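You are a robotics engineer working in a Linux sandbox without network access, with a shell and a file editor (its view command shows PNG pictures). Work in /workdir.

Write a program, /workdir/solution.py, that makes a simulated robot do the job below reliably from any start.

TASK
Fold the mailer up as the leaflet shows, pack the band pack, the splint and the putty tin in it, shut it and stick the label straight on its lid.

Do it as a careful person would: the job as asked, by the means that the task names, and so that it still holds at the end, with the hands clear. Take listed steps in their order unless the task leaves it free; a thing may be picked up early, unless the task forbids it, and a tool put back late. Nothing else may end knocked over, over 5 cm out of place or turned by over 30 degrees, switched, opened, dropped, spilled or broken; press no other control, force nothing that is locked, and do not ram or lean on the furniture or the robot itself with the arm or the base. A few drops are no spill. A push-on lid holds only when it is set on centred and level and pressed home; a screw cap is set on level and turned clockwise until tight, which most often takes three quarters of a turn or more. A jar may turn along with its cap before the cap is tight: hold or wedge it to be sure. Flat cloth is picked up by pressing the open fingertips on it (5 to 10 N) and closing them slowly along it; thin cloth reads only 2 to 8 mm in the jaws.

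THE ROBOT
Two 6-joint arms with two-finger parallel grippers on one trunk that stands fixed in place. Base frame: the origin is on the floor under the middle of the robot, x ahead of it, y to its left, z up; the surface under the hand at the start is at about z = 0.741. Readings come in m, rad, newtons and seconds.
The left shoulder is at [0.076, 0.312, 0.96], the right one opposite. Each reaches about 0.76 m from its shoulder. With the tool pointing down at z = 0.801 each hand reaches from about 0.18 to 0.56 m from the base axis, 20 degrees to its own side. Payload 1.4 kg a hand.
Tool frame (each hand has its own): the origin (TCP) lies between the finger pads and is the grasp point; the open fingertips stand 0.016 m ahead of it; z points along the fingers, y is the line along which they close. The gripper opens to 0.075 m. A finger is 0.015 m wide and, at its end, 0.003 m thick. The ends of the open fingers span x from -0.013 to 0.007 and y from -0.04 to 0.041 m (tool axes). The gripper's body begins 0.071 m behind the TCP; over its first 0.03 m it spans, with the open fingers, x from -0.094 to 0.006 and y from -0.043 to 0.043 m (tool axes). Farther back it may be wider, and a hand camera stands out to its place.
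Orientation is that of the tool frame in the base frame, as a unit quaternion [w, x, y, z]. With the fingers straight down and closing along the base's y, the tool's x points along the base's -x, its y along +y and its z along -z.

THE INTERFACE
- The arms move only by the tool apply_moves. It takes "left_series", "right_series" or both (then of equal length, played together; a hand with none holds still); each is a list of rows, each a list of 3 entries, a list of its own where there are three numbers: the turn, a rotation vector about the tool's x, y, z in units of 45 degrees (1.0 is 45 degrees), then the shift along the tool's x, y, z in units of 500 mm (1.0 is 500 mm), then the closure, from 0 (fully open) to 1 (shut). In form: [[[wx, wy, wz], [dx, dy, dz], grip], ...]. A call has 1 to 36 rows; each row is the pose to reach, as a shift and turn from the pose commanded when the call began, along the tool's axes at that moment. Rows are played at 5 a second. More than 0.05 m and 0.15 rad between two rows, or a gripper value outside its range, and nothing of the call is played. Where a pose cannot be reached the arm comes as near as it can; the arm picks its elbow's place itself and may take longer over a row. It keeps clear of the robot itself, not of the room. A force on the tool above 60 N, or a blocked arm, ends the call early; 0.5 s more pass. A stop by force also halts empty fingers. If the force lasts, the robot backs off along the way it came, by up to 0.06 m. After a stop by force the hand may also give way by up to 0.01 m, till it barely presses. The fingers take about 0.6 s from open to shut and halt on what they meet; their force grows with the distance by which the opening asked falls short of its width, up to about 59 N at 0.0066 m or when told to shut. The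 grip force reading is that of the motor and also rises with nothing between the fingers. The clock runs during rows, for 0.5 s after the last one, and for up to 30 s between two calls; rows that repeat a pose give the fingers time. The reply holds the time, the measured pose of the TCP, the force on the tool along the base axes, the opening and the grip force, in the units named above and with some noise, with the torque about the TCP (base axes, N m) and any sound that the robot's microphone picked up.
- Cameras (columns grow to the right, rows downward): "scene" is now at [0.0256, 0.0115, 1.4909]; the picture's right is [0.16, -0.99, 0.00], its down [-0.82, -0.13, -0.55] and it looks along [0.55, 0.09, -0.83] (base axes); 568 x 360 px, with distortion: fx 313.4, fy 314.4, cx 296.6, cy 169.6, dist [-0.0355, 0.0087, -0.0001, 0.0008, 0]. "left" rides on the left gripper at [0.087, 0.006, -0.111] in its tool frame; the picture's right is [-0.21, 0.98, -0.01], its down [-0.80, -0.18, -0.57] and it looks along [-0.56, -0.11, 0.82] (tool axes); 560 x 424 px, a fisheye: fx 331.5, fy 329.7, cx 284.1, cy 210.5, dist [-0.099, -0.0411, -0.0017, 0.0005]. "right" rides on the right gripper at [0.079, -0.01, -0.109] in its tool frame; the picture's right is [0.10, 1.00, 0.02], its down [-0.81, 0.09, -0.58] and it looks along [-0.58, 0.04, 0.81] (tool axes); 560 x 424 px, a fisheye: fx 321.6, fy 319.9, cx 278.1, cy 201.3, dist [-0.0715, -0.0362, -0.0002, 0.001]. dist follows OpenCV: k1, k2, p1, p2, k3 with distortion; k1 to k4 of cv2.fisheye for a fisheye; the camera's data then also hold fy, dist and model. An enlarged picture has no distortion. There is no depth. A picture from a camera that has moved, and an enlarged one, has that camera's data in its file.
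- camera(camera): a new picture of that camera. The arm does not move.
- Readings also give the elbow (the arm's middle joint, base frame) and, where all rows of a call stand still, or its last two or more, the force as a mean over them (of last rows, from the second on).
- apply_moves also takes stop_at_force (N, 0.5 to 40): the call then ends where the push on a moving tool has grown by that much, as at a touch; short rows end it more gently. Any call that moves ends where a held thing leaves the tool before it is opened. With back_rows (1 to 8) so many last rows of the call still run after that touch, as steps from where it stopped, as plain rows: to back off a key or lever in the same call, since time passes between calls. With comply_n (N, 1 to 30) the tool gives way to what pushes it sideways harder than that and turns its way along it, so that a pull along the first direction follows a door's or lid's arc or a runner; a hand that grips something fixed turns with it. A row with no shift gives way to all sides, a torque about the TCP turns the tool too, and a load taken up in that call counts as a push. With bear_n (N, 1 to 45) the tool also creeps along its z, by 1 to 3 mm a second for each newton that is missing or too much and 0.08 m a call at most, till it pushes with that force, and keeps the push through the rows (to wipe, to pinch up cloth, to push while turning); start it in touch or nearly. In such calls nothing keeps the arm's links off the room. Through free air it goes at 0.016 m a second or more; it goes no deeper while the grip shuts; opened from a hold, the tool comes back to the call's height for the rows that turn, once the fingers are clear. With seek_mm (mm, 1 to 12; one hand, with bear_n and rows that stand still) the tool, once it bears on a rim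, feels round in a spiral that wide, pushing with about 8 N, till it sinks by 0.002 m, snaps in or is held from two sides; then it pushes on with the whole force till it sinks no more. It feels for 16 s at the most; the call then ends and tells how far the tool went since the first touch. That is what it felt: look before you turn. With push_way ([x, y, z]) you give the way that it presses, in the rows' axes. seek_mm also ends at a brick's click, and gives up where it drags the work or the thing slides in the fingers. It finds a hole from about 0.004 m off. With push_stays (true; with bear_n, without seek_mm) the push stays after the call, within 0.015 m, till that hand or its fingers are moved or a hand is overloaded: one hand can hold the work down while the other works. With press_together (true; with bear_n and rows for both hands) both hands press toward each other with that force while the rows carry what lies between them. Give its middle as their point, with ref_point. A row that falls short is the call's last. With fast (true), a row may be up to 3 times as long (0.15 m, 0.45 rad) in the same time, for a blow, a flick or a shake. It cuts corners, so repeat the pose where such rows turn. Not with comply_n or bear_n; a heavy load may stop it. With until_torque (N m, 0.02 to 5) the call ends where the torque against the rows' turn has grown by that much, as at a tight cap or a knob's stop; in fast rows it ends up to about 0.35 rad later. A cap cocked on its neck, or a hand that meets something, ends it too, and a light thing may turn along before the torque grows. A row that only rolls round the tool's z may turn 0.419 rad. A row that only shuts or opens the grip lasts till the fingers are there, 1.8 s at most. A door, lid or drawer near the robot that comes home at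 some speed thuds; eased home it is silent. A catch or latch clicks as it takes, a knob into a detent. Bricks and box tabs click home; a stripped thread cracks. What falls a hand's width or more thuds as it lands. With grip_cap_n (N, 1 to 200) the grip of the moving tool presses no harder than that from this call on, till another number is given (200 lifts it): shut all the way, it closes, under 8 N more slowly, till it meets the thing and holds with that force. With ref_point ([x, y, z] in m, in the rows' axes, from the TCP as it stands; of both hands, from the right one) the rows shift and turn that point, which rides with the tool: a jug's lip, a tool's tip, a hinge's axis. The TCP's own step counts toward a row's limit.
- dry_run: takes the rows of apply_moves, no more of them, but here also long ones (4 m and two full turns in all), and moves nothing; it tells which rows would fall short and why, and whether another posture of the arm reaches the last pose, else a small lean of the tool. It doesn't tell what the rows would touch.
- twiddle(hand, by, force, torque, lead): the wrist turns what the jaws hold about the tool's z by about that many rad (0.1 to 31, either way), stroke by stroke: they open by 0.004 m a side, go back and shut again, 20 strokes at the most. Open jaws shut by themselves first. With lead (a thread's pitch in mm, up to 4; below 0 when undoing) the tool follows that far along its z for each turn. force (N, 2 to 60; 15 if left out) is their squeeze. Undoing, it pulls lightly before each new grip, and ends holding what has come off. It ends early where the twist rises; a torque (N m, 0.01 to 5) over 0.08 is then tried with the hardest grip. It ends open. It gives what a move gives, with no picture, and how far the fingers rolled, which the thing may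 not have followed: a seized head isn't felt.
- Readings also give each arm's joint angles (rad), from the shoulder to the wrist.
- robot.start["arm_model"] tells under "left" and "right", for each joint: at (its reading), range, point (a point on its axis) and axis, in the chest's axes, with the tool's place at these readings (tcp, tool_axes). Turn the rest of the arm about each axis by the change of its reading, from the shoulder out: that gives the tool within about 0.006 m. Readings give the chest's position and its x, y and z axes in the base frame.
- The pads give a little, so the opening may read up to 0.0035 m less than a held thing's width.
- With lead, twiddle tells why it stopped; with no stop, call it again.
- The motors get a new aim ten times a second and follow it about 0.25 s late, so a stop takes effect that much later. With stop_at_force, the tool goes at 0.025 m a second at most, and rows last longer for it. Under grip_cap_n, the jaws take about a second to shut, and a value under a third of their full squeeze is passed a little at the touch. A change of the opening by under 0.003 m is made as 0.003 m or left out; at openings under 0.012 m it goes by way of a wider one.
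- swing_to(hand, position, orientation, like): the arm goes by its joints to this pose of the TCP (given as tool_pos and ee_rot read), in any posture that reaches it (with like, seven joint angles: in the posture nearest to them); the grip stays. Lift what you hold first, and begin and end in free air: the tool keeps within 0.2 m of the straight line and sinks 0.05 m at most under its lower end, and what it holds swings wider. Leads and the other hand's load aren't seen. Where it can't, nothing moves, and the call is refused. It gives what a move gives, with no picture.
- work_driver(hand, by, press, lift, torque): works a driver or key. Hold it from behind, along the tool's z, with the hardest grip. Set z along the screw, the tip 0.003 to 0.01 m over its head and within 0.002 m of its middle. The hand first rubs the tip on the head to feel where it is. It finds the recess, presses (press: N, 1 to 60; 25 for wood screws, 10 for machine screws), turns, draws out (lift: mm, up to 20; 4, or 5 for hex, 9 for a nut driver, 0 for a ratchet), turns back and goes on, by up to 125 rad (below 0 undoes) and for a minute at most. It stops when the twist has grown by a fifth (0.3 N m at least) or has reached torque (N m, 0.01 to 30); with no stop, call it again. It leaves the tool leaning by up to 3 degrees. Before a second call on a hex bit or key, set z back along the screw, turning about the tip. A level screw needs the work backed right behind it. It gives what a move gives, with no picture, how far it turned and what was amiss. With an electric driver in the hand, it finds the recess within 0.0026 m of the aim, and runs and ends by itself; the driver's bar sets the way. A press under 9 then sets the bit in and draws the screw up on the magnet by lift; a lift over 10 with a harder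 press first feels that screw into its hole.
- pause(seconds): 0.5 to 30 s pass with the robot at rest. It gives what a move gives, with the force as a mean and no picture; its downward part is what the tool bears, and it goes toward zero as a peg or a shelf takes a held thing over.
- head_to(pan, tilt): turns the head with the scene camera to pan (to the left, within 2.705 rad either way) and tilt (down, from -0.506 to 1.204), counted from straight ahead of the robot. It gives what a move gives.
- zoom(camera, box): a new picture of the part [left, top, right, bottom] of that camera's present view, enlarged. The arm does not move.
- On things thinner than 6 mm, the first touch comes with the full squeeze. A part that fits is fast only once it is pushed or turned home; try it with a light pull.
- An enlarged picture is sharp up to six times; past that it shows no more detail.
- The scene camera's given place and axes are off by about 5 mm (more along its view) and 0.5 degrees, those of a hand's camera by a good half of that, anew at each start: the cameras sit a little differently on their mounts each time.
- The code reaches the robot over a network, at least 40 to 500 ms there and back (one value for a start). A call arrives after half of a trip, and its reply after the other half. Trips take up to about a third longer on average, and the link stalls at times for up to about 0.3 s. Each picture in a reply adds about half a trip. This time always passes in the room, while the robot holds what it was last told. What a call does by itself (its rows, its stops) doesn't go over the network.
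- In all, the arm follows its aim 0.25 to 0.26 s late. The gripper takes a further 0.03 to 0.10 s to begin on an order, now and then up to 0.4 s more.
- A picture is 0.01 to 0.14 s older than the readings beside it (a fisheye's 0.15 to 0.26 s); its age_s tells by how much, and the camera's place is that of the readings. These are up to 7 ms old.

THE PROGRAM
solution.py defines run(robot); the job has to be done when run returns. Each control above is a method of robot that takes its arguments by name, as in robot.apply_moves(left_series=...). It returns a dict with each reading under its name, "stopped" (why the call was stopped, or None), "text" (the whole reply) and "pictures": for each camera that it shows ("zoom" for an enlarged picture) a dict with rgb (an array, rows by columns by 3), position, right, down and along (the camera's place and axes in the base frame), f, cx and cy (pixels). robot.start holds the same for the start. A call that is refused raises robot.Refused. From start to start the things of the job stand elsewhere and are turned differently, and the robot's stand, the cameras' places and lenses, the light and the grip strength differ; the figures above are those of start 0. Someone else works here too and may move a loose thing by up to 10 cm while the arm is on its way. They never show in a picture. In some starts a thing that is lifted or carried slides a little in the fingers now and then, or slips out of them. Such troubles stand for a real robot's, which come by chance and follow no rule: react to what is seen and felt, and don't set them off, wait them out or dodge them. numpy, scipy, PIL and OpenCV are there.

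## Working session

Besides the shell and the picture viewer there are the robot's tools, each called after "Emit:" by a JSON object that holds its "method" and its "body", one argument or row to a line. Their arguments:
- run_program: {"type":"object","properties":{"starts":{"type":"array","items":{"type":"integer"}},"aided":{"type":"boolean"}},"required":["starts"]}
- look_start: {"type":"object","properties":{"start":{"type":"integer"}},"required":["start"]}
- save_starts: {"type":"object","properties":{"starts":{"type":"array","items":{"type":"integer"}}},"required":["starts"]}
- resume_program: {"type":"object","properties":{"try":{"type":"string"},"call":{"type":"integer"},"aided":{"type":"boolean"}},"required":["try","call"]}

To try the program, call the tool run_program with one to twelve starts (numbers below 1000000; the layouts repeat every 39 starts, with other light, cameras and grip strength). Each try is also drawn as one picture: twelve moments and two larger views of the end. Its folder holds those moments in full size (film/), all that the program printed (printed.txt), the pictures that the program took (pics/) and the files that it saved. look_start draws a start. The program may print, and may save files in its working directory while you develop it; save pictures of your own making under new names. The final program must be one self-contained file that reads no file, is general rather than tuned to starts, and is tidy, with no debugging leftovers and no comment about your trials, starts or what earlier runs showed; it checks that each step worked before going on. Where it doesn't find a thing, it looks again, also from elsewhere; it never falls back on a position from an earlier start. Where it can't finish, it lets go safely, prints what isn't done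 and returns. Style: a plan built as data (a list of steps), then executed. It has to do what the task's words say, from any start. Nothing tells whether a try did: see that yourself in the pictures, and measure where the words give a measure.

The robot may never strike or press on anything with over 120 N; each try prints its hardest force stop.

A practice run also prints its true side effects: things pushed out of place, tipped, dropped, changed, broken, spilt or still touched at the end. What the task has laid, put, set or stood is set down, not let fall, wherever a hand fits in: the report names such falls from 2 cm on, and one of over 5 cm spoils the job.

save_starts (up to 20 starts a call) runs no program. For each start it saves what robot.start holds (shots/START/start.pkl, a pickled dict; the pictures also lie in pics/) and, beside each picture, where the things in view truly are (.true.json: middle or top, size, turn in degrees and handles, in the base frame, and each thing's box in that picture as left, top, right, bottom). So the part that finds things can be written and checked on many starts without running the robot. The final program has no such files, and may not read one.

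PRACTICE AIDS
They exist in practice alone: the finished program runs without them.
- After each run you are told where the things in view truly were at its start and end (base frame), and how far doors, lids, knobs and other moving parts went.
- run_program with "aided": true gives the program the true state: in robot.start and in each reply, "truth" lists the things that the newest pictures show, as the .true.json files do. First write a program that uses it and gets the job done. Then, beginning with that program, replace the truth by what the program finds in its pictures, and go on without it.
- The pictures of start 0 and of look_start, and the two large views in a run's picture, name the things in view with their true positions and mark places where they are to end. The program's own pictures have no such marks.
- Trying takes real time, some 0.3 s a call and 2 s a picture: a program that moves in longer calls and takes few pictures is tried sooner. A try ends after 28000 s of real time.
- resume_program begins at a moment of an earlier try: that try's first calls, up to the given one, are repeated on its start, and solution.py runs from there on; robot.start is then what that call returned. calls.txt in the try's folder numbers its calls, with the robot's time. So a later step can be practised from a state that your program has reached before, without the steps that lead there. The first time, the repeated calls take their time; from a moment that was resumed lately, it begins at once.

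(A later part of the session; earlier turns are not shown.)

```bash
cd /workdir; cat src/plan.py; cat src/blank.py; cat exp/l1.py
```

```text
# ---------------------------------------------------------------- the plan

@dataclass
class Step:
    what: str
    action: Callable  # takes the bench and the number of earlier attempts
    measure: Callable  # takes the bench and tells how far the step has got
    goal: float = 0.5
    kept: float = 0.5  # what will do once it is done, or has been tried three times
    stand: Stand = None
    tries: int = 5


def crease(*names):
    return lambda bench: sum(bench.angles[name] for name in names)


def ear_height(bench):
    """An ear is wanted as a handle till the back wall is up."""
    return 90 if bench.angles["back"] > 33 else max(map(bench.angles.get, BACK_EARS))


def achieved(what):
    return lambda bench: what in bench.achieved


AS_IT_LIES = Stand()
OPEN = Stand(0.395)
CLEAR_BEHIND = replace(OPEN, hidden=((-70, 240, 120), (70, 240, 120)))
BY_THE_SIDE = {hand: Stand(0.41, ((SIDE[hand] * 250, 0, 50),)) for hand in HANDS}
TRAY = Stand(0.41)

PLAN = [
    Step("find the things", survey, achieved("survey")),
    *[Step(f"gauge the {hand} hand", partial(calibrate, hand=hand), achieved(f"{hand} hand")) for hand in HANDS],
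    Step("prise up an ear", prise_ear, ear_height, 10, 8, AS_IT_LIES),
    Step("raise the ear as a handle", raise_ear, ear_height, 30, 24, AS_IT_LIES),
    Step("crease the front wall", partial(crease_wall, wall="front", spots=((50, -98), (75, -98), (25, -98))), crease("front"), 7, 6, OPEN),
    Step("lift the front wall", partial(raise_front, over=137), crease("front"), 58, 46, OPEN),
    Step("lift the lid", lift_back, crease("back"), 36, 33, CLEAR_BEHIND),
    Step("stand the back wall up", raise_back, crease("back"), 82, 68, OPEN),
    Step("stand the front wall up", partial(raise_front, over=161), crease("front"), 83, 72, OPEN),
    *[Step(f"turn in the {ear}", partial(fold_ear, ear=ear), crease(ear), 65, 45, OPEN)
      for ear in ("left back ear", "left front ear", "right back ear", "right front ear")],
    *[step for hand in HANDS for step in (
        Step(f"crease the {hand} side", partial(crease_wall, wall=f"{hand} outer", spots=((152, -30), (156, -48), (156, -10))),
             crease(*side_panels(hand)[:3]), 8, 6, TRAY),
        Step(f"raise the {hand} side", partial(raise_side, hand=hand), crease(f"{hand} outer"), 30, 25, BY_THE_SIDE[hand]))],
    *[Step(f"lock the {hand} side", partial(lock_side, hand=hand), achieved(f"{hand} side"), stand=TRAY, tries=7) for hand in HANDS],
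    *[Step(f"pack the {name}", partial(pack, name=name), achieved(name), stand=replace(TRAY, rehearsed=False), tries=9)
      for name in ITEMS],
    Step("bend the lid's wings", bend_wings, lambda bench: min(bench.angles[f"{hand} wing"] for hand in HANDS), 35, 25, TRAY),
    Step("fold the tuck flap", fold_tuck, crease("tuck"), 85, 65, TRAY),
    *[Step(f"fold the {hand} wing", partial(fold_wing, hand=hand), crease(f"{hand} wing"), 85, 78, TRAY) for hand in HANDS],
    Step("shut the lid", shut_lid, achieved("lid"), stand=TRAY),
    Step("stick the label on", stick_label, achieved("label")),
]


def perform(bench, step, attempt):
    """One attempt at a step, and a look at what came of it."""
    bench.whim = bench.random.normal(0, 0.3 * min(attempt // 2, 2), (3, 3))
    for arm in bench.arms.values():
        arm.wariness *= bool(attempt)
    try:
        if step.stand:
            bring_to(bench, attempt, step.stand, step.action)
        step.action(bench, attempt)
        bench.step_back()
    except Trouble as trouble:
        print(f"Could not {step.what}: {trouble}.")
        bench.recover()
    if step.stand:
        with contextlib.suppress(Trouble):
            find_mailer(bench)


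def execute(bench, plan):
    """Always works on the first step that is not done; gives the steps that are left."""
    while True:
        left = [step for step in plan if step.measure(bench) < (step.kept if step.what in bench.passed else step.goal)]
        bench.passed |= {step.what for step in plan[:plan.index(left[0]) if left else None]}
        if not left or bench.attempts[left[0].what] >= left[0].tries:
            return left
        step = left[0]
        (bench.passed.add if bench.attempts[step.what] == 2 else bench.passed.discard)(step.what)
        perform(bench, step, bench.attempts[step.what])
        bench.attempts[step.what] += 1


def run(robot):
    bench = Bench(Rig(robot))
    left = execute(bench, PLAN)
    bench.recover()
    print("Not done: " + "; ".join(step.what for step in left) if left else "Done.")

# ---------------------------------------------------------------- the mailer
# Its frame: origin under the middle of its floor, x to its right, y toward its lid, z up.

CARD = 3 * MM
HUB = np.array([0, 58, 0]) * MM  # the middle of the flat blank


def _both_sides(half):
    return half + [(-x, y) for x, y in reversed(half) if x]


def _panels():
    """name: (parent, point on the crease, axis that folds it up, outline), for the flat blank in mm."""
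    ear = [(100, 65), (153.5, 65), (157, 68.5), (157, 106), (132.5, 119.5), (100, 122)]
    panels = {
        "floor": (None, (0, 0), (1, 0), _both_sides([(103.2, -61.5), (103.2, 61.5)])),
        "front": ("floor", (0, -61.5), (-1, 0),
                  _both_sides([(0, -114), (7.5, -117), (10.5, -124.5), (100, -124.5), (100, -61.5)])),
        "back": ("floor", (0, 61.5), (1, 0), _both_sides([(100, 61.5), (100, 124.5)])),
        "lid": ("back", (0, 124.5), (1, 0), _both_sides([(92.2, 124.5), (92.2, 244)])),
        "tuck": ("lid", (0, 244), (1, 0),
                 _both_sides([(87.3, 244), (87.3, 278), (84.5, 289), (76.5, 297), (65.5, 300)])),
    }
    side = {
        "front ear": ("front", 100, [(x, -y) for x, y in reversed(ear)]),
        "back ear": ("back", 100, ear),
        "outer": ("floor", 103.2, [(103.2, -61.5), (166.4, -62.3), (166.4, 62.3), (103.2, 61.5)]),
        "top": ("outer", 166.4, [(166.4, -58), (173.1, -58), (173.1, 58), (166.4, 58)]),
        "inner": ("top", 173.1, [(173.1, -58), (233.7, -55.5), (233.7, 55.5), (173.1, 58)]),
        "wing": ("lid", 92.2, [(92.2, 126.5), (99, 127), (110, 131.5), (128, 148), (145.7, 176.5),
                               (145.7, 217.5), (92.2, 236.5)]),
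    }
    for hand, s in (("left", -1), ("right", 1)):
        for name, (parent, crease, outline) in side.items():
            panels[f"{hand} {name}"] = (f"{hand} {parent}" if parent in side else parent, (s * crease, 0),
                                        (0, -s), [(s * x, y) for x, y in outline[::s]])
    return {name: (parent, np.array([*point, 1.5]) * MM, np.array([*axis, 0.0]),
                   np.array([(x, y, 1.5) for x, y in outline]) * MM)
            for name, (parent, point, axis, outline) in panels.items()}


PANELS = _panels()


def folded(angles):
    """For each panel, the motion that takes it from the flat blank to where these creases (degrees) put it.

    Under "lying", another panel than the floor may be named that stays flat on the table.
    """
    places = {None: np.eye(4)}
    for name, (parent, point, axis, _) in PANELS.items():
        angle = angles.get(name, 0.0)
        places[name] = places[parent] @ about(point, axis * angle * DEG) if angle else places[parent]
    if "lying" in angles:
        return {name: inverse(places[angles["lying"]]) @ place for name, place in places.items()}
    return places


def _cover(outline):
    """Points spread over a panel."""
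    low, high = outline.min(0), outline.max(0)
    grid = [(x, y, low[2]) for x in np.arange(low[0] + 0.012, high[0], 0.016)
            for y in np.arange(low[1] + 0.012, high[1], 0.016)
            if cv2.pointPolygonTest(outline[:, :2].astype(np.float32), (x, y), True) > 0.005]
    return np.vstack([outline, along_outline(outline, 0.01)[0], np.reshape(grid, (-1, 3))])


PANEL_POINTS = {name: _cover(panel[3]) for name, panel in PANELS.items()}


def raised_points(angles, without=()):
    """Points of the panels that stand off the table."""
    places = folded(angles)
    points = np.vstack([apply(places[name], PANEL_POINTS[name]) for name in PANELS if name not in without])
    return points[points[:, 2] > 5 * MM]
def tell(b,tag):
    b.rig.grip('right',b.arms['right'].closure);T=TRUE_ANGLES
    log(f" [{NOW[0]:.0f}] {tag}: tip{b.tip('left')} F{b.mailer[:3,:3].T@b.arms['left'].force} |",*(n+' %.1f'%T[n]+'?'*(n not in FRESH) for n in ('lid','tuck','front','left wing','right wing') if n in T))
def go(b):
    st=b.plan("left", lid_lowering("left", b.angles))
    rest=b.begin(st);b.play(rest[:5])
    for k in range(5,11): b.play(rest[k:k+1]);tell(b,k)
    b.rig.wait(3);b.play(st[-2:-1]);tell(b,'off');shot(b,(0,0,60))
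    for h in (5,12,25,50,90):
        b.rig.move({'left':[pose(None,h*MM*EZ)@st.poses[-2]]},0.05);tell(b,h)
    b.angles['lid']=45;b.step_back();tell(b,'parked');shot(b,(0,0,60))
    st=b.plan('left',[touch((-10,-44,65+h),EZ,near(2,(0.3,0.3,-1),30),force=-p*EZ,angles=SHUT,without=('lid',)) for h,p in ((90,0),(0,0),(0,10),(0,0),(10,0),(25,0),(90,0))])
    for dwell in (3,30):
        b.play(b.begin(st)[:2]);b.rig.wait(dwell);tell(b,'pressed')
        for k in range(3,7): b.play(st[k:k+1]);tell(b,k)
        b.rig.wait(10);tell(b,'later')
    b.step_back();shot(b,(0,0,60))
```

```bash
cd /workdir; cat src/work.py; cat exp/dev.py
```

```text
# ---------------------------------------------------------------- working on the mailer

ROUGH_TABLE_HEIGHT = 0.741
BRACE = np.array([0.52, 0.52, 0])
DRAWN_BACK = pose(None, -0.065 * EZ)
PARKED = {hand: pose(axes(-EZ, -EX), (0.27, -0.45 * SIDE[hand], 1.0)) for hand in HANDS}


@dataclass
class Stroke:
    """Stops with the tool poses chosen for them."""

    hand: str
    stops: list
    poses: np.ndarray
    cost: float = 0.0

    def __getitem__(self, part):
        return Stroke(self.hand, self.stops[part], self.poses[part])


class Bench:
    """The robot together with what is known of the things on the table."""

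    def __init__(self, rig):
        self.rig, self.arms, self.eyes = rig, rig.arms, Eyes(rig)
        self.mailer = level(0.4, 0, ROUGH_TABLE_HEIGHT, 0)
        self.seen = {name: 0.0 for name in PANELS}  # the creases as they were last measured
        self.angles = dict(self.seen)  # and as they should be by now
        self.edge = self.table_hue = self.label = None
        self.things, self.items = {}, {}  # points to keep clear of; the things to pack
        self.holds, self.clamps = {}, set()
        self.achieved = set()  # what was heard or checked and is not looked at again
        self.passed, self.attempts = set(), Counter()  # of the plan's steps
        self.random = np.random.default_rng(0)
        self.whim = np.zeros((3, 3))  # a liking for other postures, after a failure

    def inland(self, points):
        """How far points are behind the table's near edge."""
        return points[..., 0] - self.edge[0] - self.edge[1] * points[..., 1]

    def put(self, name, item):
        self.items[name], self.things[name] = item, box_points(item.place, item.size)

    def shift(self, mailer):
        """Takes note of a new pose of the mailer, and of what is packed in it."""
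        for name in self.achieved & set(ITEMS):
            self.put(name, replace(self.items[name], place=mailer @ inverse(self.mailer) @ self.items[name].place))
        self.mailer = mailer

    def rehearse(self, action, mailer, items=()):
        """Whether an action gets as far as its first move, with the mailer at a pose and only these loose things about."""
        def plan(hand, *choices):
            stroke = Bench.plan(trial, hand, *choices)
            trial.room(hand).route(PARKED[hand], stroke.poses[0], stroke.stops[0].closure, self.random)
            return stroke

        def halt(*_):
            raise StopIteration

        trial = copy.copy(self)
        trial.mailer, trial.plan, trial.travel = mailer, plan, halt
        trial.things = {name: cloud for name, cloud in self.things.items() if name in items or name not in ITEMS}
        try:
            action(trial, 0)
        except Trouble:
            return False
        except StopIteration:
            pass
        return True

    def locked_creases(self):
        """The creases that need not be measured: of the shut box, of locked sides and of what still lies flat."""
        def flat(name):
            return not name or not self.angles[name] and not self.seen[name] and flat(PANELS[name][0])

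        known = {name: self.angles[name] for name in PANELS if flat(name) or "lid" in self.achieved}
        for hand in HANDS:
            if f"{hand} side" in self.achieved:
                known.update(zip(side_panels(hand), (89.6, 80, 99, 89.5, 89.5)))
        return known

    def room(self, hand, angles=None, without=(), other=None):
        """The room for a hand, with the other arm where it is, or at the given poses and closure."""
        points = [apply(self.mailer, raised_points({**self.angles, **(angles or {})}, without))]
        points += [cloud for name, cloud in self.things.items() if name not in without]
        arm = self.arms[OTHER[hand]]
        return Room(self.arms[hand], self.mailer[2, 3], np.vstack(points),
                    whole_arm(arm.hand, *(other or ([arm.at, arm.aim], arm.closure))))

    def plan(self, hand, *choices):
        """The best of several lists of stops, as a stroke. The other arm is taken to be out of the way."""
        found, trouble, other = [], None, (PARKED[OTHER[hand]], 1.0)
        for stops in choices:
            stops = [replace(stop, costs=stop.costs + np.sum(stop.poses[:, :3, :3] * self.whim, (1, 2))) for stop in stops]
            try:
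                found.append((*plan_stroke(self.mailer, stops, (self.room(hand, stop.angles, stop.without, other)
                                                                for stop in stops)), stops))
            except Trouble as error:
                trouble = error
        if not found:
            raise trouble
        poses, cost, stops = min(found, key=lambda entry: entry[1])
        return Stroke(hand, stops, poses, cost)

    def travel(self, hand, goal, closure=1.0):
        """Takes a hand through free air to a pose."""
        self.let_go(hand)
        arm = self.arms[hand]
        joints = self.room(hand).route(arm.aim, goal, min(closure, arm.closure), self.random)
        if not self.rig.follow(hand, joints, closure):
            raise Trouble(f"the {hand} hand was stopped on its way")

    def begin(self, stroke):
        """Travels to a stroke's first stop and gives the rest of it."""
        self.travel(stroke.hand, stroke.poses[0], stroke.stops[0].closure)
        return stroke[1:]

    def pushed(self, stroke, extra=0.0):
        return [pushing(stroke.hand, T, self.mailer[:3, :3] @ stop.force + extra, stop.at)
                for stop, T in zip(stroke.stops, stroke.poses)]

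    def play(self, *strokes, extra=0.0):
        """Plays a stroke, or two together; a hand that holds the mailer braces against the push."""
        paths = {stroke.hand: [(T, stop.closure) for stop, T in zip(stroke.stops, self.pushed(stroke, extra))]
                 for stroke in strokes}
        stops = strokes[0].stops
        for hand, (T, force) in self.holds.items():
            paths[hand] = [pushing(hand, T, force - self.mailer[:3, :3] @ (BRACE * stop.force)) for stop in stops]
        if not self.rig.move(paths, [stop.speed for stop in stops]):
            raise Trouble("a hand was stopped in its stroke")

    def short_of(self, stroke):
        return apply(stroke.poses[-1], TIP) - apply(self.arms[stroke.hand].at, TIP)

    def settle(self, stroke, most=4.0, repeats=3):
        """At a stroke's last stop, pushes on harder or softer (by so many newtons at most) till the tips are there."""
        way, extra = unit(np.diff(apply(stroke.poses[-2:], TIP), axis=0)[0]), 0.0
        for _ in range(repeats):
            lag = self.short_of(stroke) @ way
            if abs(lag) > MM:
                extra = np.clip(extra + 220 * lag, -most / 2, most)
                self.play(stroke[-1:], extra=extra * way)

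    def home_in(self, hand, goal, within=0.8 * MM):
        """In free air, makes up for what the tool falls short of a pose."""
        arm = self.arms[hand]
        for _ in range(3):
            lag = apply(goal, TIP) - apply(arm.at, TIP)
            if not within < np.linalg.norm(lag) < 0.012:
                break
            self.rig.move({hand: [pose(None, 0.7 * lag) @ arm.aim]})

    def tip(self, hand):
        """Where the fingertips are in the mailer's frame, in mm."""
        return apply(inverse(self.mailer) @ self.arms[hand].at, TIP) / MM

    def holding_pose(self, hand, stop, strokes, press):
        """The best of a stop's poses for a hand that has to leave room for these strokes."""
        stops = [stop for stroke in strokes for stop in stroke.stops]
        poses = np.vstack([[*stroke.poses, *self.pushed(stroke)] for stroke in strokes])
        room = self.room(hand, without=stop.without, other=(poses, min(stop.closure for stop in stops)))
        swept = [raised_points({**self.angles, **passed.angles}, stop.without) for passed in stops]
        room.points = np.vstack([room.points, apply(self.mailer, np.vstack(swept))])
        room.points = room.points[np.unique((room.points / 0.01).round(), axis=0, return_index=True)[1]]
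        brace = -BRACE * max((stop.force for stop in stops), key=lambda force: math.hypot(*force[:2]))
        return plan_stroke(self.mailer, [replace(stop, force=brace - press * EZ)], [room])[0][0]

    def bear_down(self, hand, T, press):
        force = -press * EZ * 0.165 / max(0.165, gap(T, pushing(hand, T, -press * EZ))[0])
        for force in np.outer((1, 0.8, 0.6), force):
            self.holds[hand] = T, force
            if self.rig.move({hand: [pushing(hand, T, force * share) for share in (0, 0.2, 0.45, 0.7, 1)]},
                             [0.07, 0.1, 0.16, 0.16, 0.16]):
                return
        raise Trouble(f"the {hand} hand cannot hold the mailer down")

    def pinning(self, spots, *strokes, press=16, height=3):
        """A pose for the hand that these strokes leave free, with its shut tips on the mailer at one of the spots."""
        hand = OTHER[strokes[0].hand]
        spots = [spot for spot in spots if self.inland(apply(self.mailer, np.array([*spot, 0]) * MM)) > 0.022]
        if not spots:
            raise Trouble("the mailer has no table under it where it is to be held down")
        like = near(2, self.mailer[:3, :3].T @ (0.15, 0.25 * SIDE[hand], -1), 45)
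        return self.holding_pose(hand, either([touch((*spot, height), EZ, like) for spot in spots]), strokes, press)

    def hold(self, spots, *strokes, press=16, height=3):
        """Pins the mailer down for these strokes."""
        hand, T = OTHER[strokes[0].hand], self.pinning(spots, *strokes, press=press, height=height)
        self.travel(hand, pose(None, 0.02 * EZ) @ T)
        self.bear_down(hand, T, press)

    @contextlib.contextmanager
    def pinch(self, stroke):
        """Takes a panel between the fingers at a stroke's first stop, for as long as the rest of it is played."""
        self.clamp(stroke.hand, stroke.poses[0], 0)
        del self.holds[stroke.hand]
        yield stroke[1:]
        self.holds[stroke.hand] = stroke.poses[-1], np.zeros(3)
        self.let_go(stroke.hand)

    def clamp(self, hand, T, press):
        """Holds the mailer by a panel."""
        self.travel(hand, T @ DRAWN_BACK, closure_for(44))
        self.rig.move({hand: [T]})
        self.home_in(hand, T, 2 * MM)
        self.rig.grip(hand, 1)
        self.clamps.add(hand)
        self.bear_down(hand, T, press)

    def let_go(self, hand):
        if hand in self.holds:
            T, force = self.arms[hand].at, self.holds.pop(hand)[1]
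            away = [pose(None, 0.025 * EZ) @ T]
            if hand in self.clamps:
                self.clamps.remove(hand)
                away = [(goal, closure_for(44)) for goal in (T, T, T, T @ DRAWN_BACK)]
            self.rig.move({hand: [pushing(hand, T, force * share) for share in (0.7, 0.45, 0.2, 0)] + away}, 0.16)

    def step_back(self):
        """Takes both hands out of the head camera's way."""
        for hand in sorted(HANDS, key=lambda hand: hand in self.holds):
            if gap(self.arms[hand].aim, PARKED[hand])[0] > 0.01:
                self.travel(hand, PARKED[hand])

    def recover(self):
        """After trouble: takes the force off both hands, opens them a little, draws them back and parks them."""
        self.holds, self.clamps = {}, set()
        for _ in range(3):
            with contextlib.suppress(Trouble):
                for hand, arm in self.arms.items():
                    if gap(arm.at, PARKED[hand])[0] > 0.03:
                        self.rig.come_to_rest(hand)
                        arm.load, loose = 0.0, closure_for(min(75, arm.opening / MM + 14 * (arm.opening > 1.5 * MM)))
                        self.rig.grip(hand, loose, grip_cap_n=200)
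                        ways = arm.at @ pose(None, self.random.normal(0, 0.015, (40, 3))) @ DRAWN_BACK
                        ways = pose(None, 0.015 * EZ) @ ways
                        self.rig.move({hand: [ways[np.argmax(self.room(hand).clearance(ways, loose))]]})
                return self.step_back()


def on_panel(name, x, y, angles, off=0, **more):
    """A stop with the fingertips on a panel's outside, at a place of the flat blank (mm), or so far off it."""
    place = folded(angles)[name]
    return touch(apply(place, np.array([x, y, -off]) * MM) / MM, -place[:3, 2], angles=angles, **more)


FINGER_EDGES = np.array([(x, side * (2.5 + 0.37 * back), 16 - back) for back in range(0, 50, 4)
                         for x in (7, -9 - 1.27 * back) for side in (-1, 1)]) * MM


def behind(name, x, y, angles, like, off=0, **more):
    """A stop with shut fingers laid on a panel's outside, their tips over a place of the flat blank (mm)."""
    place, outline = folded(angles)[name], PANELS[name][3]
    costs = like(TURNS)
    turns = place[:3, :3].T @ TURNS[np.isfinite(costs)]
    flat = pose(turns, np.array([x, y, 0]) * MM - turns @ TIP)
    points = apply(flat, FINGER_EDGES)
    over = np.all((points[..., :2] > outline.min(0)[:2]) & (points[..., :2] < outline.max(0)[:2]), -1)
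    depth = np.where(over, points[..., 2], 0).max(1)
    flat[:, 2, 3] -= depth + off * MM
    return Stop(place @ flat, costs[np.isfinite(costs)] + ((points[..., 2].max(1) + depth) / 0.03) ** 2, angles, **more)


def astride(name, x, y, angles, bends, ways, **more):
    """A stop with a finger on each face of a panel and the tips at a place of the flat blank (mm).

    bends: what the panel's own crease may be, the best first; ways: where the tool may point, in degrees from the blank's x.
    """
    ways = np.asarray(ways, float) * DEG
    turns = np.array([axes(z, s * np.cross(EZ, z)) for s in (1, -1) for z in rot(np.outer(ways, EZ)) @ EX])
    flat = pose(turns, np.array([x, y, 1.5]) * MM - turns @ TIP)
    poses = np.vstack([folded({**angles, name: bend})[name] @ flat for bend in bends])
    costs = np.repeat(((np.array(bends) - bends[0]) / 25) ** 2, len(flat))
    return Stop(poses, costs, angles, grasps=np.tile(1e3 * np.concatenate([ways, ways + 10]), len(bends)),
                **{"without": (name,), **more})

# ---- development helpers
import time,pickle,traceback,base64,zlib
np.set_printoptions(formatter={'float':lambda v:'%.0f'%v},linewidth=200)
_LOG=open('log.txt','w')
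NOW=[0,0];FELL=[];UNTIL=[]
def log(*a):
    _LOG.write(' '.join(map(str,a))+'\n');_LOG.flush()
def print(*a): log('PRINT',*a)
TRUE_NAMES={'front wall':'front','back wall':'back','lid':'lid','tuck flap':'tuck'};SHORT={'front':'F','back':'B','lid':'lid','tuck':'tuck'}
for _s in HANDS:
    for _n,_m,_k in (('front ear','front ear','fe'),('back ear','back ear','be'),('outer wall','outer','o'),('wall top','top','t'),('inner wall','inner','i'),('lid wing','wing','w')):
        TRUE_NAMES[f'{_s} {_n}']=f'{_s} {_m}';SHORT[f'{_s} {_m}']=_s[0].upper()+_k
TRUTH={};TRUE_ANGLES={};FRESH=set()
def take_truth(r):
    if r.get('truth'): FRESH.clear()
    for t in r.get('truth') or []:
        TRUTH[t['name']]=t
        if 'now' in t and t['name'][7:] in TRUE_NAMES: TRUE_ANGLES[TRUE_NAMES[t['name'][7:]]]=t['now'];FRESH.add(TRUE_NAMES[t['name'][7:]])
KNOWN=('stops so far','time_s','chest','head pan','left joints','right joints')+tuple(h+'_'+k for h in HANDS for k in ('tool','ee','contact','moment','opening','grip','joint','elbow','mean'))
def callers(n=7): return '>'.join(f.name for f in traceback.extract_stack()[-n-2:-2] if f.name[0] not in '_<' and f.name not in('play','move','note','execute','perform'))
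def wrapped(owner,name):
    def deco(f):
        space=globals() if owner is None else None
        old=space[name] if space else getattr(owner,name)
        def _new(*a,**k): return f(old,*a,**k)
        space.__setitem__(name,_new) if space else setattr(owner,name,_new)
    return deco
@wrapped(Eyes,'corrected')
def _(old,self,r,camera):
    _moved(r);return old(self,r,camera)
def _moved(r):
    before=dict(TRUTH);take_truth(r);NOW[1]+=1
    if any(TRUTH[n]['centre'][2]<.6 for n in ('mailer',*ITEMS) if n in TRUTH) and not FELL: FELL.append(1);raise RuntimeError('fell')
    for n in ('mailer','label',*ITEMS):
        c,d=before.get(n),TRUTH.get(n)
        if c and not VERB[0] and (math.dist(c['centre'],d['centre'])>.004 or abs(c['yaw']-d['yaw'])>2) and not (n!='mailer' and re.search('carry|label',callers(14))) and not (n=='mailer' and re.search('slide|drag',callers(14))):
            log('   MOVED',n,f"[{NOW[0]:.0f}s]",np.subtract(d['centre'],c['centre'])*1000,'%.0f'%(d['yaw']-c['yaw']),callers())
@wrapped(Rig,'note')
def _(old,self,r):
    NOW[0]=r['time_s'];_moved(r)
    e=' ; '.join(l for l in r['text'].replace(r['stopped'] or '@','').split('\n') if l and not l.startswith(KNOWN))
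    if e or r['stopped']: log('   >>',f"[{r['time_s']:.0f}s]",r['stopped'] or '',e[:200],callers())
    return old(self,r)
def true_mailer():
    m=TRUTH['mailer'];return level(*m['centre'][:2],(m['centre'][2]+sum(m['foot_top_z']))/3-0.0015,m['yaw']*DEG)
def pstr(T): return f"{T[:3,3]*1000} {yaw_of(T)/DEG:.0f}"
def estr(T,t,period=360): return f"err{(T[:2,3]-t['centre'][:2])*1000} {wrap(yaw_of(T)/DEG-t['yaw'],period):.1f}" if t else ''
def astr(b):
    s=''
    for n,k in SHORT.items():
        a,t=b.angles[n],TRUE_ANGLES.get(n,0)
        if 'top' in n: continue
        if 'inner' in n: h=n.split()[0];a,t=rolled(b.angles,h),t+TRUE_ANGLES.get(h+' top',0)
        if n in b.locked_creases() and abs(a-t)<4: continue
        if abs(a)>2.5 or n in FRESH and abs(t)>4: s+=f" {k}={a:.0f}"+(f"(!{t:.0f})" if n in FRESH and abs(a-t)>4 else '')
    return s
@wrapped(MailerFit,'track')
def _(old,*a):
    r=old(*a);COVER.append(r[2]);return r
COVER=[]
@wrapped(None,'find_mailer')
def _(old,b):
    COVER.clear();t=time.process_time()
    try: old(b)
    finally: log(f"  SEEN [{NOW[0]:.0f}s] {pstr(b.mailer)} {estr(b.mailer,TRUTH.get('mailer'))} c{np.array(COVER)*100} {time.process_time()-t:.0f}s |"+astr(b))
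@wrapped(None,'find_blank')
def _(old,b):
    old(b);log(f"  BLANK {pstr(b.mailer)} {estr(b.mailer,TRUTH.get('mailer'))} dz{(b.mailer[2,3]-true_mailer()[2,3])*1e3 if TRUTH else 0:.1f} edge {b.edge[0]:.3f} {b.edge[1]:.2f}")
@wrapped(None,'find_item')
def _(old,b,n):
    was=b.items.get(n)
    try: old(b,n)
    except Trouble: log('  ITEM',n,'NOT FOUND');raise
    i,t=b.items[n],TRUTH.get(n)
    if not was or gap(was.place,i.place)[0]>.003 or 'pack' in callers(2): log(f"  ITEM {n} {pstr(i.place)} {estr(i.place,t,180)} size{i.size*1e3}",*((np.array(t['size'])*1e3,'tilt',t['tilt']) if t else ()),'in',pstr(inverse(b.mailer)@i.place))
@wrapped(None,'find_label')
def _(old,b):
    old(b);t=TRUTH.get('label');log(f"  LABEL {pstr(b.label)} {estr(b.label,t)}",'dz%.1f'%((b.label[2,3]-t['centre'][2])*1e3) if t else '')
def snapshot(b):
    d={k:v for k,v in vars(b).items() if k not in('rig','arms','eyes','random','items')};d['items']={n:vars(i) for n,i in b.items.items()}
    return dict(bench=d,arms={h:(a.errors,a.mount) for h,a in b.arms.items()},correction=b.eyes.correction,call=NOW[1])
SNAPS=[]
@wrapped(None,'perform')
def _(old,b,step,attempt):
    SNAPS.append(pickle.loads(pickle.dumps(snapshot(b))));pickle.dump(SNAPS,open('snaps.pkl','wb'))
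    log(f"STEP [{NOW[0]:.0f}s #{NOW[1]}] {step.what} ({attempt}) cpu {time.process_time():.0f}");old(b,step,attempt)
@wrapped(Trouble,'__init__')
def _(old,self,*a):
    old(self,*a);self.where=callers(6)
Trouble.__str__=lambda self:self.args[0]+' @'+self.where
def resumed(robot,blob):
    s=pickle.loads(zlib.decompress(base64.b64decode(blob)));r=robot.pause(seconds=0.5)
    for h in HANDS: r['pictures'].update(robot.camera(camera=h)['pictures'])
    robot.start=r;b=Bench(Rig(robot));vars(b).update(s['bench']);b.items={n:Item(**i) for n,i in b.items.items()};b.eyes.correction=s['correction']
    for h,a in b.arms.items(): a.errors,a.mount=s['arms'][h];b.rig.come_to_rest(h)
    b.eyes.turn(HEAD_POSES[0]);NOW[1]+=s['call']+3;return b
def state(b,tag,*hands):
    s=f"   [{NOW[0]:.0f}s] {tag}: ";Mi=inverse(b.mailer)
    for h in hands:
        a=b.arms[h];s+=f"{h[0]} tip{apply(Mi@a.at,TIP)*1000} z{(Mi@a.at)[:3,2]*9} F{Mi[:3,:3]@a.force} o{a.opening*1000:.0f} "
    log(s,' '.join(f"{SHORT[n]}={a:.0f}" for n,a in TRUE_ANGLES.items() if n in FRESH and abs(a-b.seen[n])>5))
VERB=[0];SHOT=[]
@wrapped(Bench,'play')
def _(old,self,*sts,**k):
    n=len(sts[0].stops);step=VERB[0] or n
    for i in range(0,n,step):
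        ps=[st[i:i+step] for st in sts];old(self,*ps,**k)
        if SHOT and not k: shot(self,*SHOT)
        if VERB[0] or not k and n>5: state(self,f"{i+len(ps[0].stops)}/{n} lag"+''.join(f"{self.mailer[:3,:3].T@self.short_of(p)*1000}" for p in ps),*[p.hand for p in ps],*(self.holds if not VERB[0] or HOLDS else ()))
HOLDS=[]
def shot(b,p=(0,0,30),w=.16): b.eyes.close_up(apply(b.mailer,np.array(p)*MM),w,w*.7)
def why(b,hand,stop):
    r=b.room(hand,stop.angles,stop.without,(PARKED[OTHER[hand]],1.));T=b.mailer@stop.poses;ok=solve_arm(hand,T)[1]>.04
    log('why: reach',ok.sum(),'of',len(ok));T=T[ok]
    if not len(T): return
    g=r.clearance(T,stop.closure,True);F=folded({**b.angles,**stop.angles})
    for k in np.argsort(-g)[:1]:
        parts={n:apply(b.mailer@F[n],PANEL_POINTS[n]) for n in PANELS if n not in stop.without};parts={n:p[p[:,2]>b.mailer[2,3]+.005] for n,p in parts.items()};parts.update({n:p for n,p in b.things.items() if n not in stop.without})
        far=whole_arm(OTHER[hand],PARKED[OTHER[hand]],1.)
        base=Room(b.arms[hand],r.table,np.zeros((0,3)),far).clearance(T[k:k+1],stop.closure,True)[0]
        gs={n:Room(b.arms[hand],-1,p,far).clearance(T[k:k+1],stop.closure,True)[0] for n,p in parts.items() if len(p)}
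        log('  why z',(inverse(b.mailer)@T[k])[:3,2]*9,'x',(inverse(b.mailer)@T[k])[:3,0]*9,'table/trunk %.0f other %.0f'%(base*1e3,r.from_robot(T[k:k+1],stop.closure)[0]*1e3),{n:round(v*1e3) for n,v in gs.items() if v<.006})
WHY=[1]
@wrapped(Bench,'plan')
def _(old,self,hand,*choices):
    try: return old(self,hand,*choices)
    except Trouble as e:
        m=re.search(r'stop (\d+)',str(e))
        if m and WHY[0] and not re.search('dragging|at_ear|carrying|rehearse',callers(12)): why(self,hand,choices[-1][int(m[1])])
        raise
@wrapped(Room,'route')
def _(old,self,start,goal,closure,random):
    try: return old(self,start,goal,closure,random)
    except Trouble:
        E=np.array([start,goal]);log('why route: gaps',self.clearance(E,closure)*1e3,'robot',self.from_robot(E,closure)*1e3,'room',solve_arm(self.hand,E)[1]*100,'at',(E[:,:3,3]*1e3).ravel(),closure);raise
@wrapped(None,'camera_over_blank')
def _(old,view,mailer):
    NOW[1]+=1;guess=view.pose;c=old(view,mailer);CAL.append('-' if c is None else '%.0f/%.1f'%(gap(guess,c)[0]*1e3,gap(guess,c)[1]/DEG))
    if len(CAL)==10: log('  CAL',*CAL);CAL.clear()
    return c
CAL=[]
for _n in ('drag',):
    @wrapped(None,_n)
    def _(old,b,frames,n=_n):
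        old(b,frames);log(f"  {n.upper()} {len(frames)} to {pstr(frames[-1])}, got to {pstr(b.mailer)}")
for _n in ('carry','hook'):
    @wrapped(None,_n)
    def _(old,b,name,*a,n=_n):
        s=pstr(b.items[name].place);old(b,name,*a);log(f"  {n.upper()} {name} {s} to {pstr(b.items[name].place)}")
@wrapped(Bench,'rehearse')
def _(old,b,action,mailer,items=()):
    def act(*a):
        try: action(*a)
        except Trouble as e: log('   not at',pstr(mailer),e.args[0][4:],'hold'*('hold' in e.where),*items);raise
    return old(b,act,mailer,items)
@wrapped(None,'execute')
def _(old,b,plan):
    t=time.time()
    if UNTIL: plan=plan[:[s.what for s in plan].index(UNTIL[0])]
    try: return old(b,plan)
    except Exception: log('CRASH',*['\n  '+l.strip()[:170] for l in traceback.format_exc().split('\n') if l.strip() and l.strip()[0] not in '~^'][-5:]);return []
    finally: SNAPS.append(snapshot(b));pickle.dump(SNAPS,open('snaps.pkl','wb'));log(f"END [{NOW[0]:.0f}s #{NOW[1]}] real {time.time()-t:.0f} cpu {time.process_time():.0f}")

BADS=[]
@wrapped(MailerFit,'track')
def _(old,self,mailer,guesses,turns):
    r=old(self,mailer,guesses,turns);A=r[1];T={n:TRUE_ANGLES[n] for n in FRESH}
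    e=max([abs(A[n]-T[n]) for n in T if not re.search('top|inner',n)]+[abs(rolled(A,h)-rolled(T,h)) for h in HANDS if h+' top' in T and h+' inner' in T]+[0])
    if e>9 or r[2]<.88 or 20<guesses[-1]['lid']: BADS.append(dict(call=NOW[1],pose=self.view.pose,height=self.height,locked=self.locked,mailer=mailer,guesses=guesses,turns=list(turns),truth=T,e=e));pickle.dump(BADS,open('bads.pkl','wb'))
    return r
EYE=[]
def hand_shot(b,hand,tag,**k):
    b.rig.wait();r=b.rig.robot.camera(camera=hand);_moved(r);a=b.arms[hand];p=dict(r['pictures'][hand]);p['rgb']=cv2.imencode('.png',p['rgb'])[1]
    EYE.append(dict(tag=tag,call=NOW[1],pic=p,pose=a.at@a.camera_mount(),tool=a.at,mailer=b.mailer,label=b.label,truth=copy.deepcopy({n:TRUTH.get(n) for n in ('label','mailer',*ITEMS)}),**k));pickle.dump(EYE,open('eye.pkl','wb'))
@wrapped(Bench,'begin')
def _(old,b,st):
    r=old(b,st);c=callers(3)
    if c.endswith('carry') and len(st.stops)>3: n=st.stops[0].without[0];hand_shot(b,st.hand,n,item=vars(b.items[n]))
    if c.endswith('stick_label') and len(st.stops)<12: hand_shot(b,st.hand,'label')
    return r
@wrapped(Bench,'home_in')
def _(old,b,hand,*a):
    old(b,hand,*a)
    if callers(3).endswith('stick_label') and b.holds: hand_shot(b,hand,'hanging');shot(b,(0,0,90));t=TRUTH.get('label');log('   hanging',*((np.array(t['centre'])*1e3,t['yaw'],t['tilt']) if t else ()))
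@wrapped(None,'stick_label')
def _(old,b,a):
    old(b,a)
    if TRUTH: t,m=TRUTH['label'],TRUTH['mailer'];log('  STUCK',apply(inverse(level(*m['centre'][:2],b.mailer[2,3],m['yaw']*DEG)),np.array(t['centre']))*1e3,'yaw',t['yaw']-m['yaw'],'tilt',t['tilt'],'lid',TRUE_ANGLES['lid'])
```

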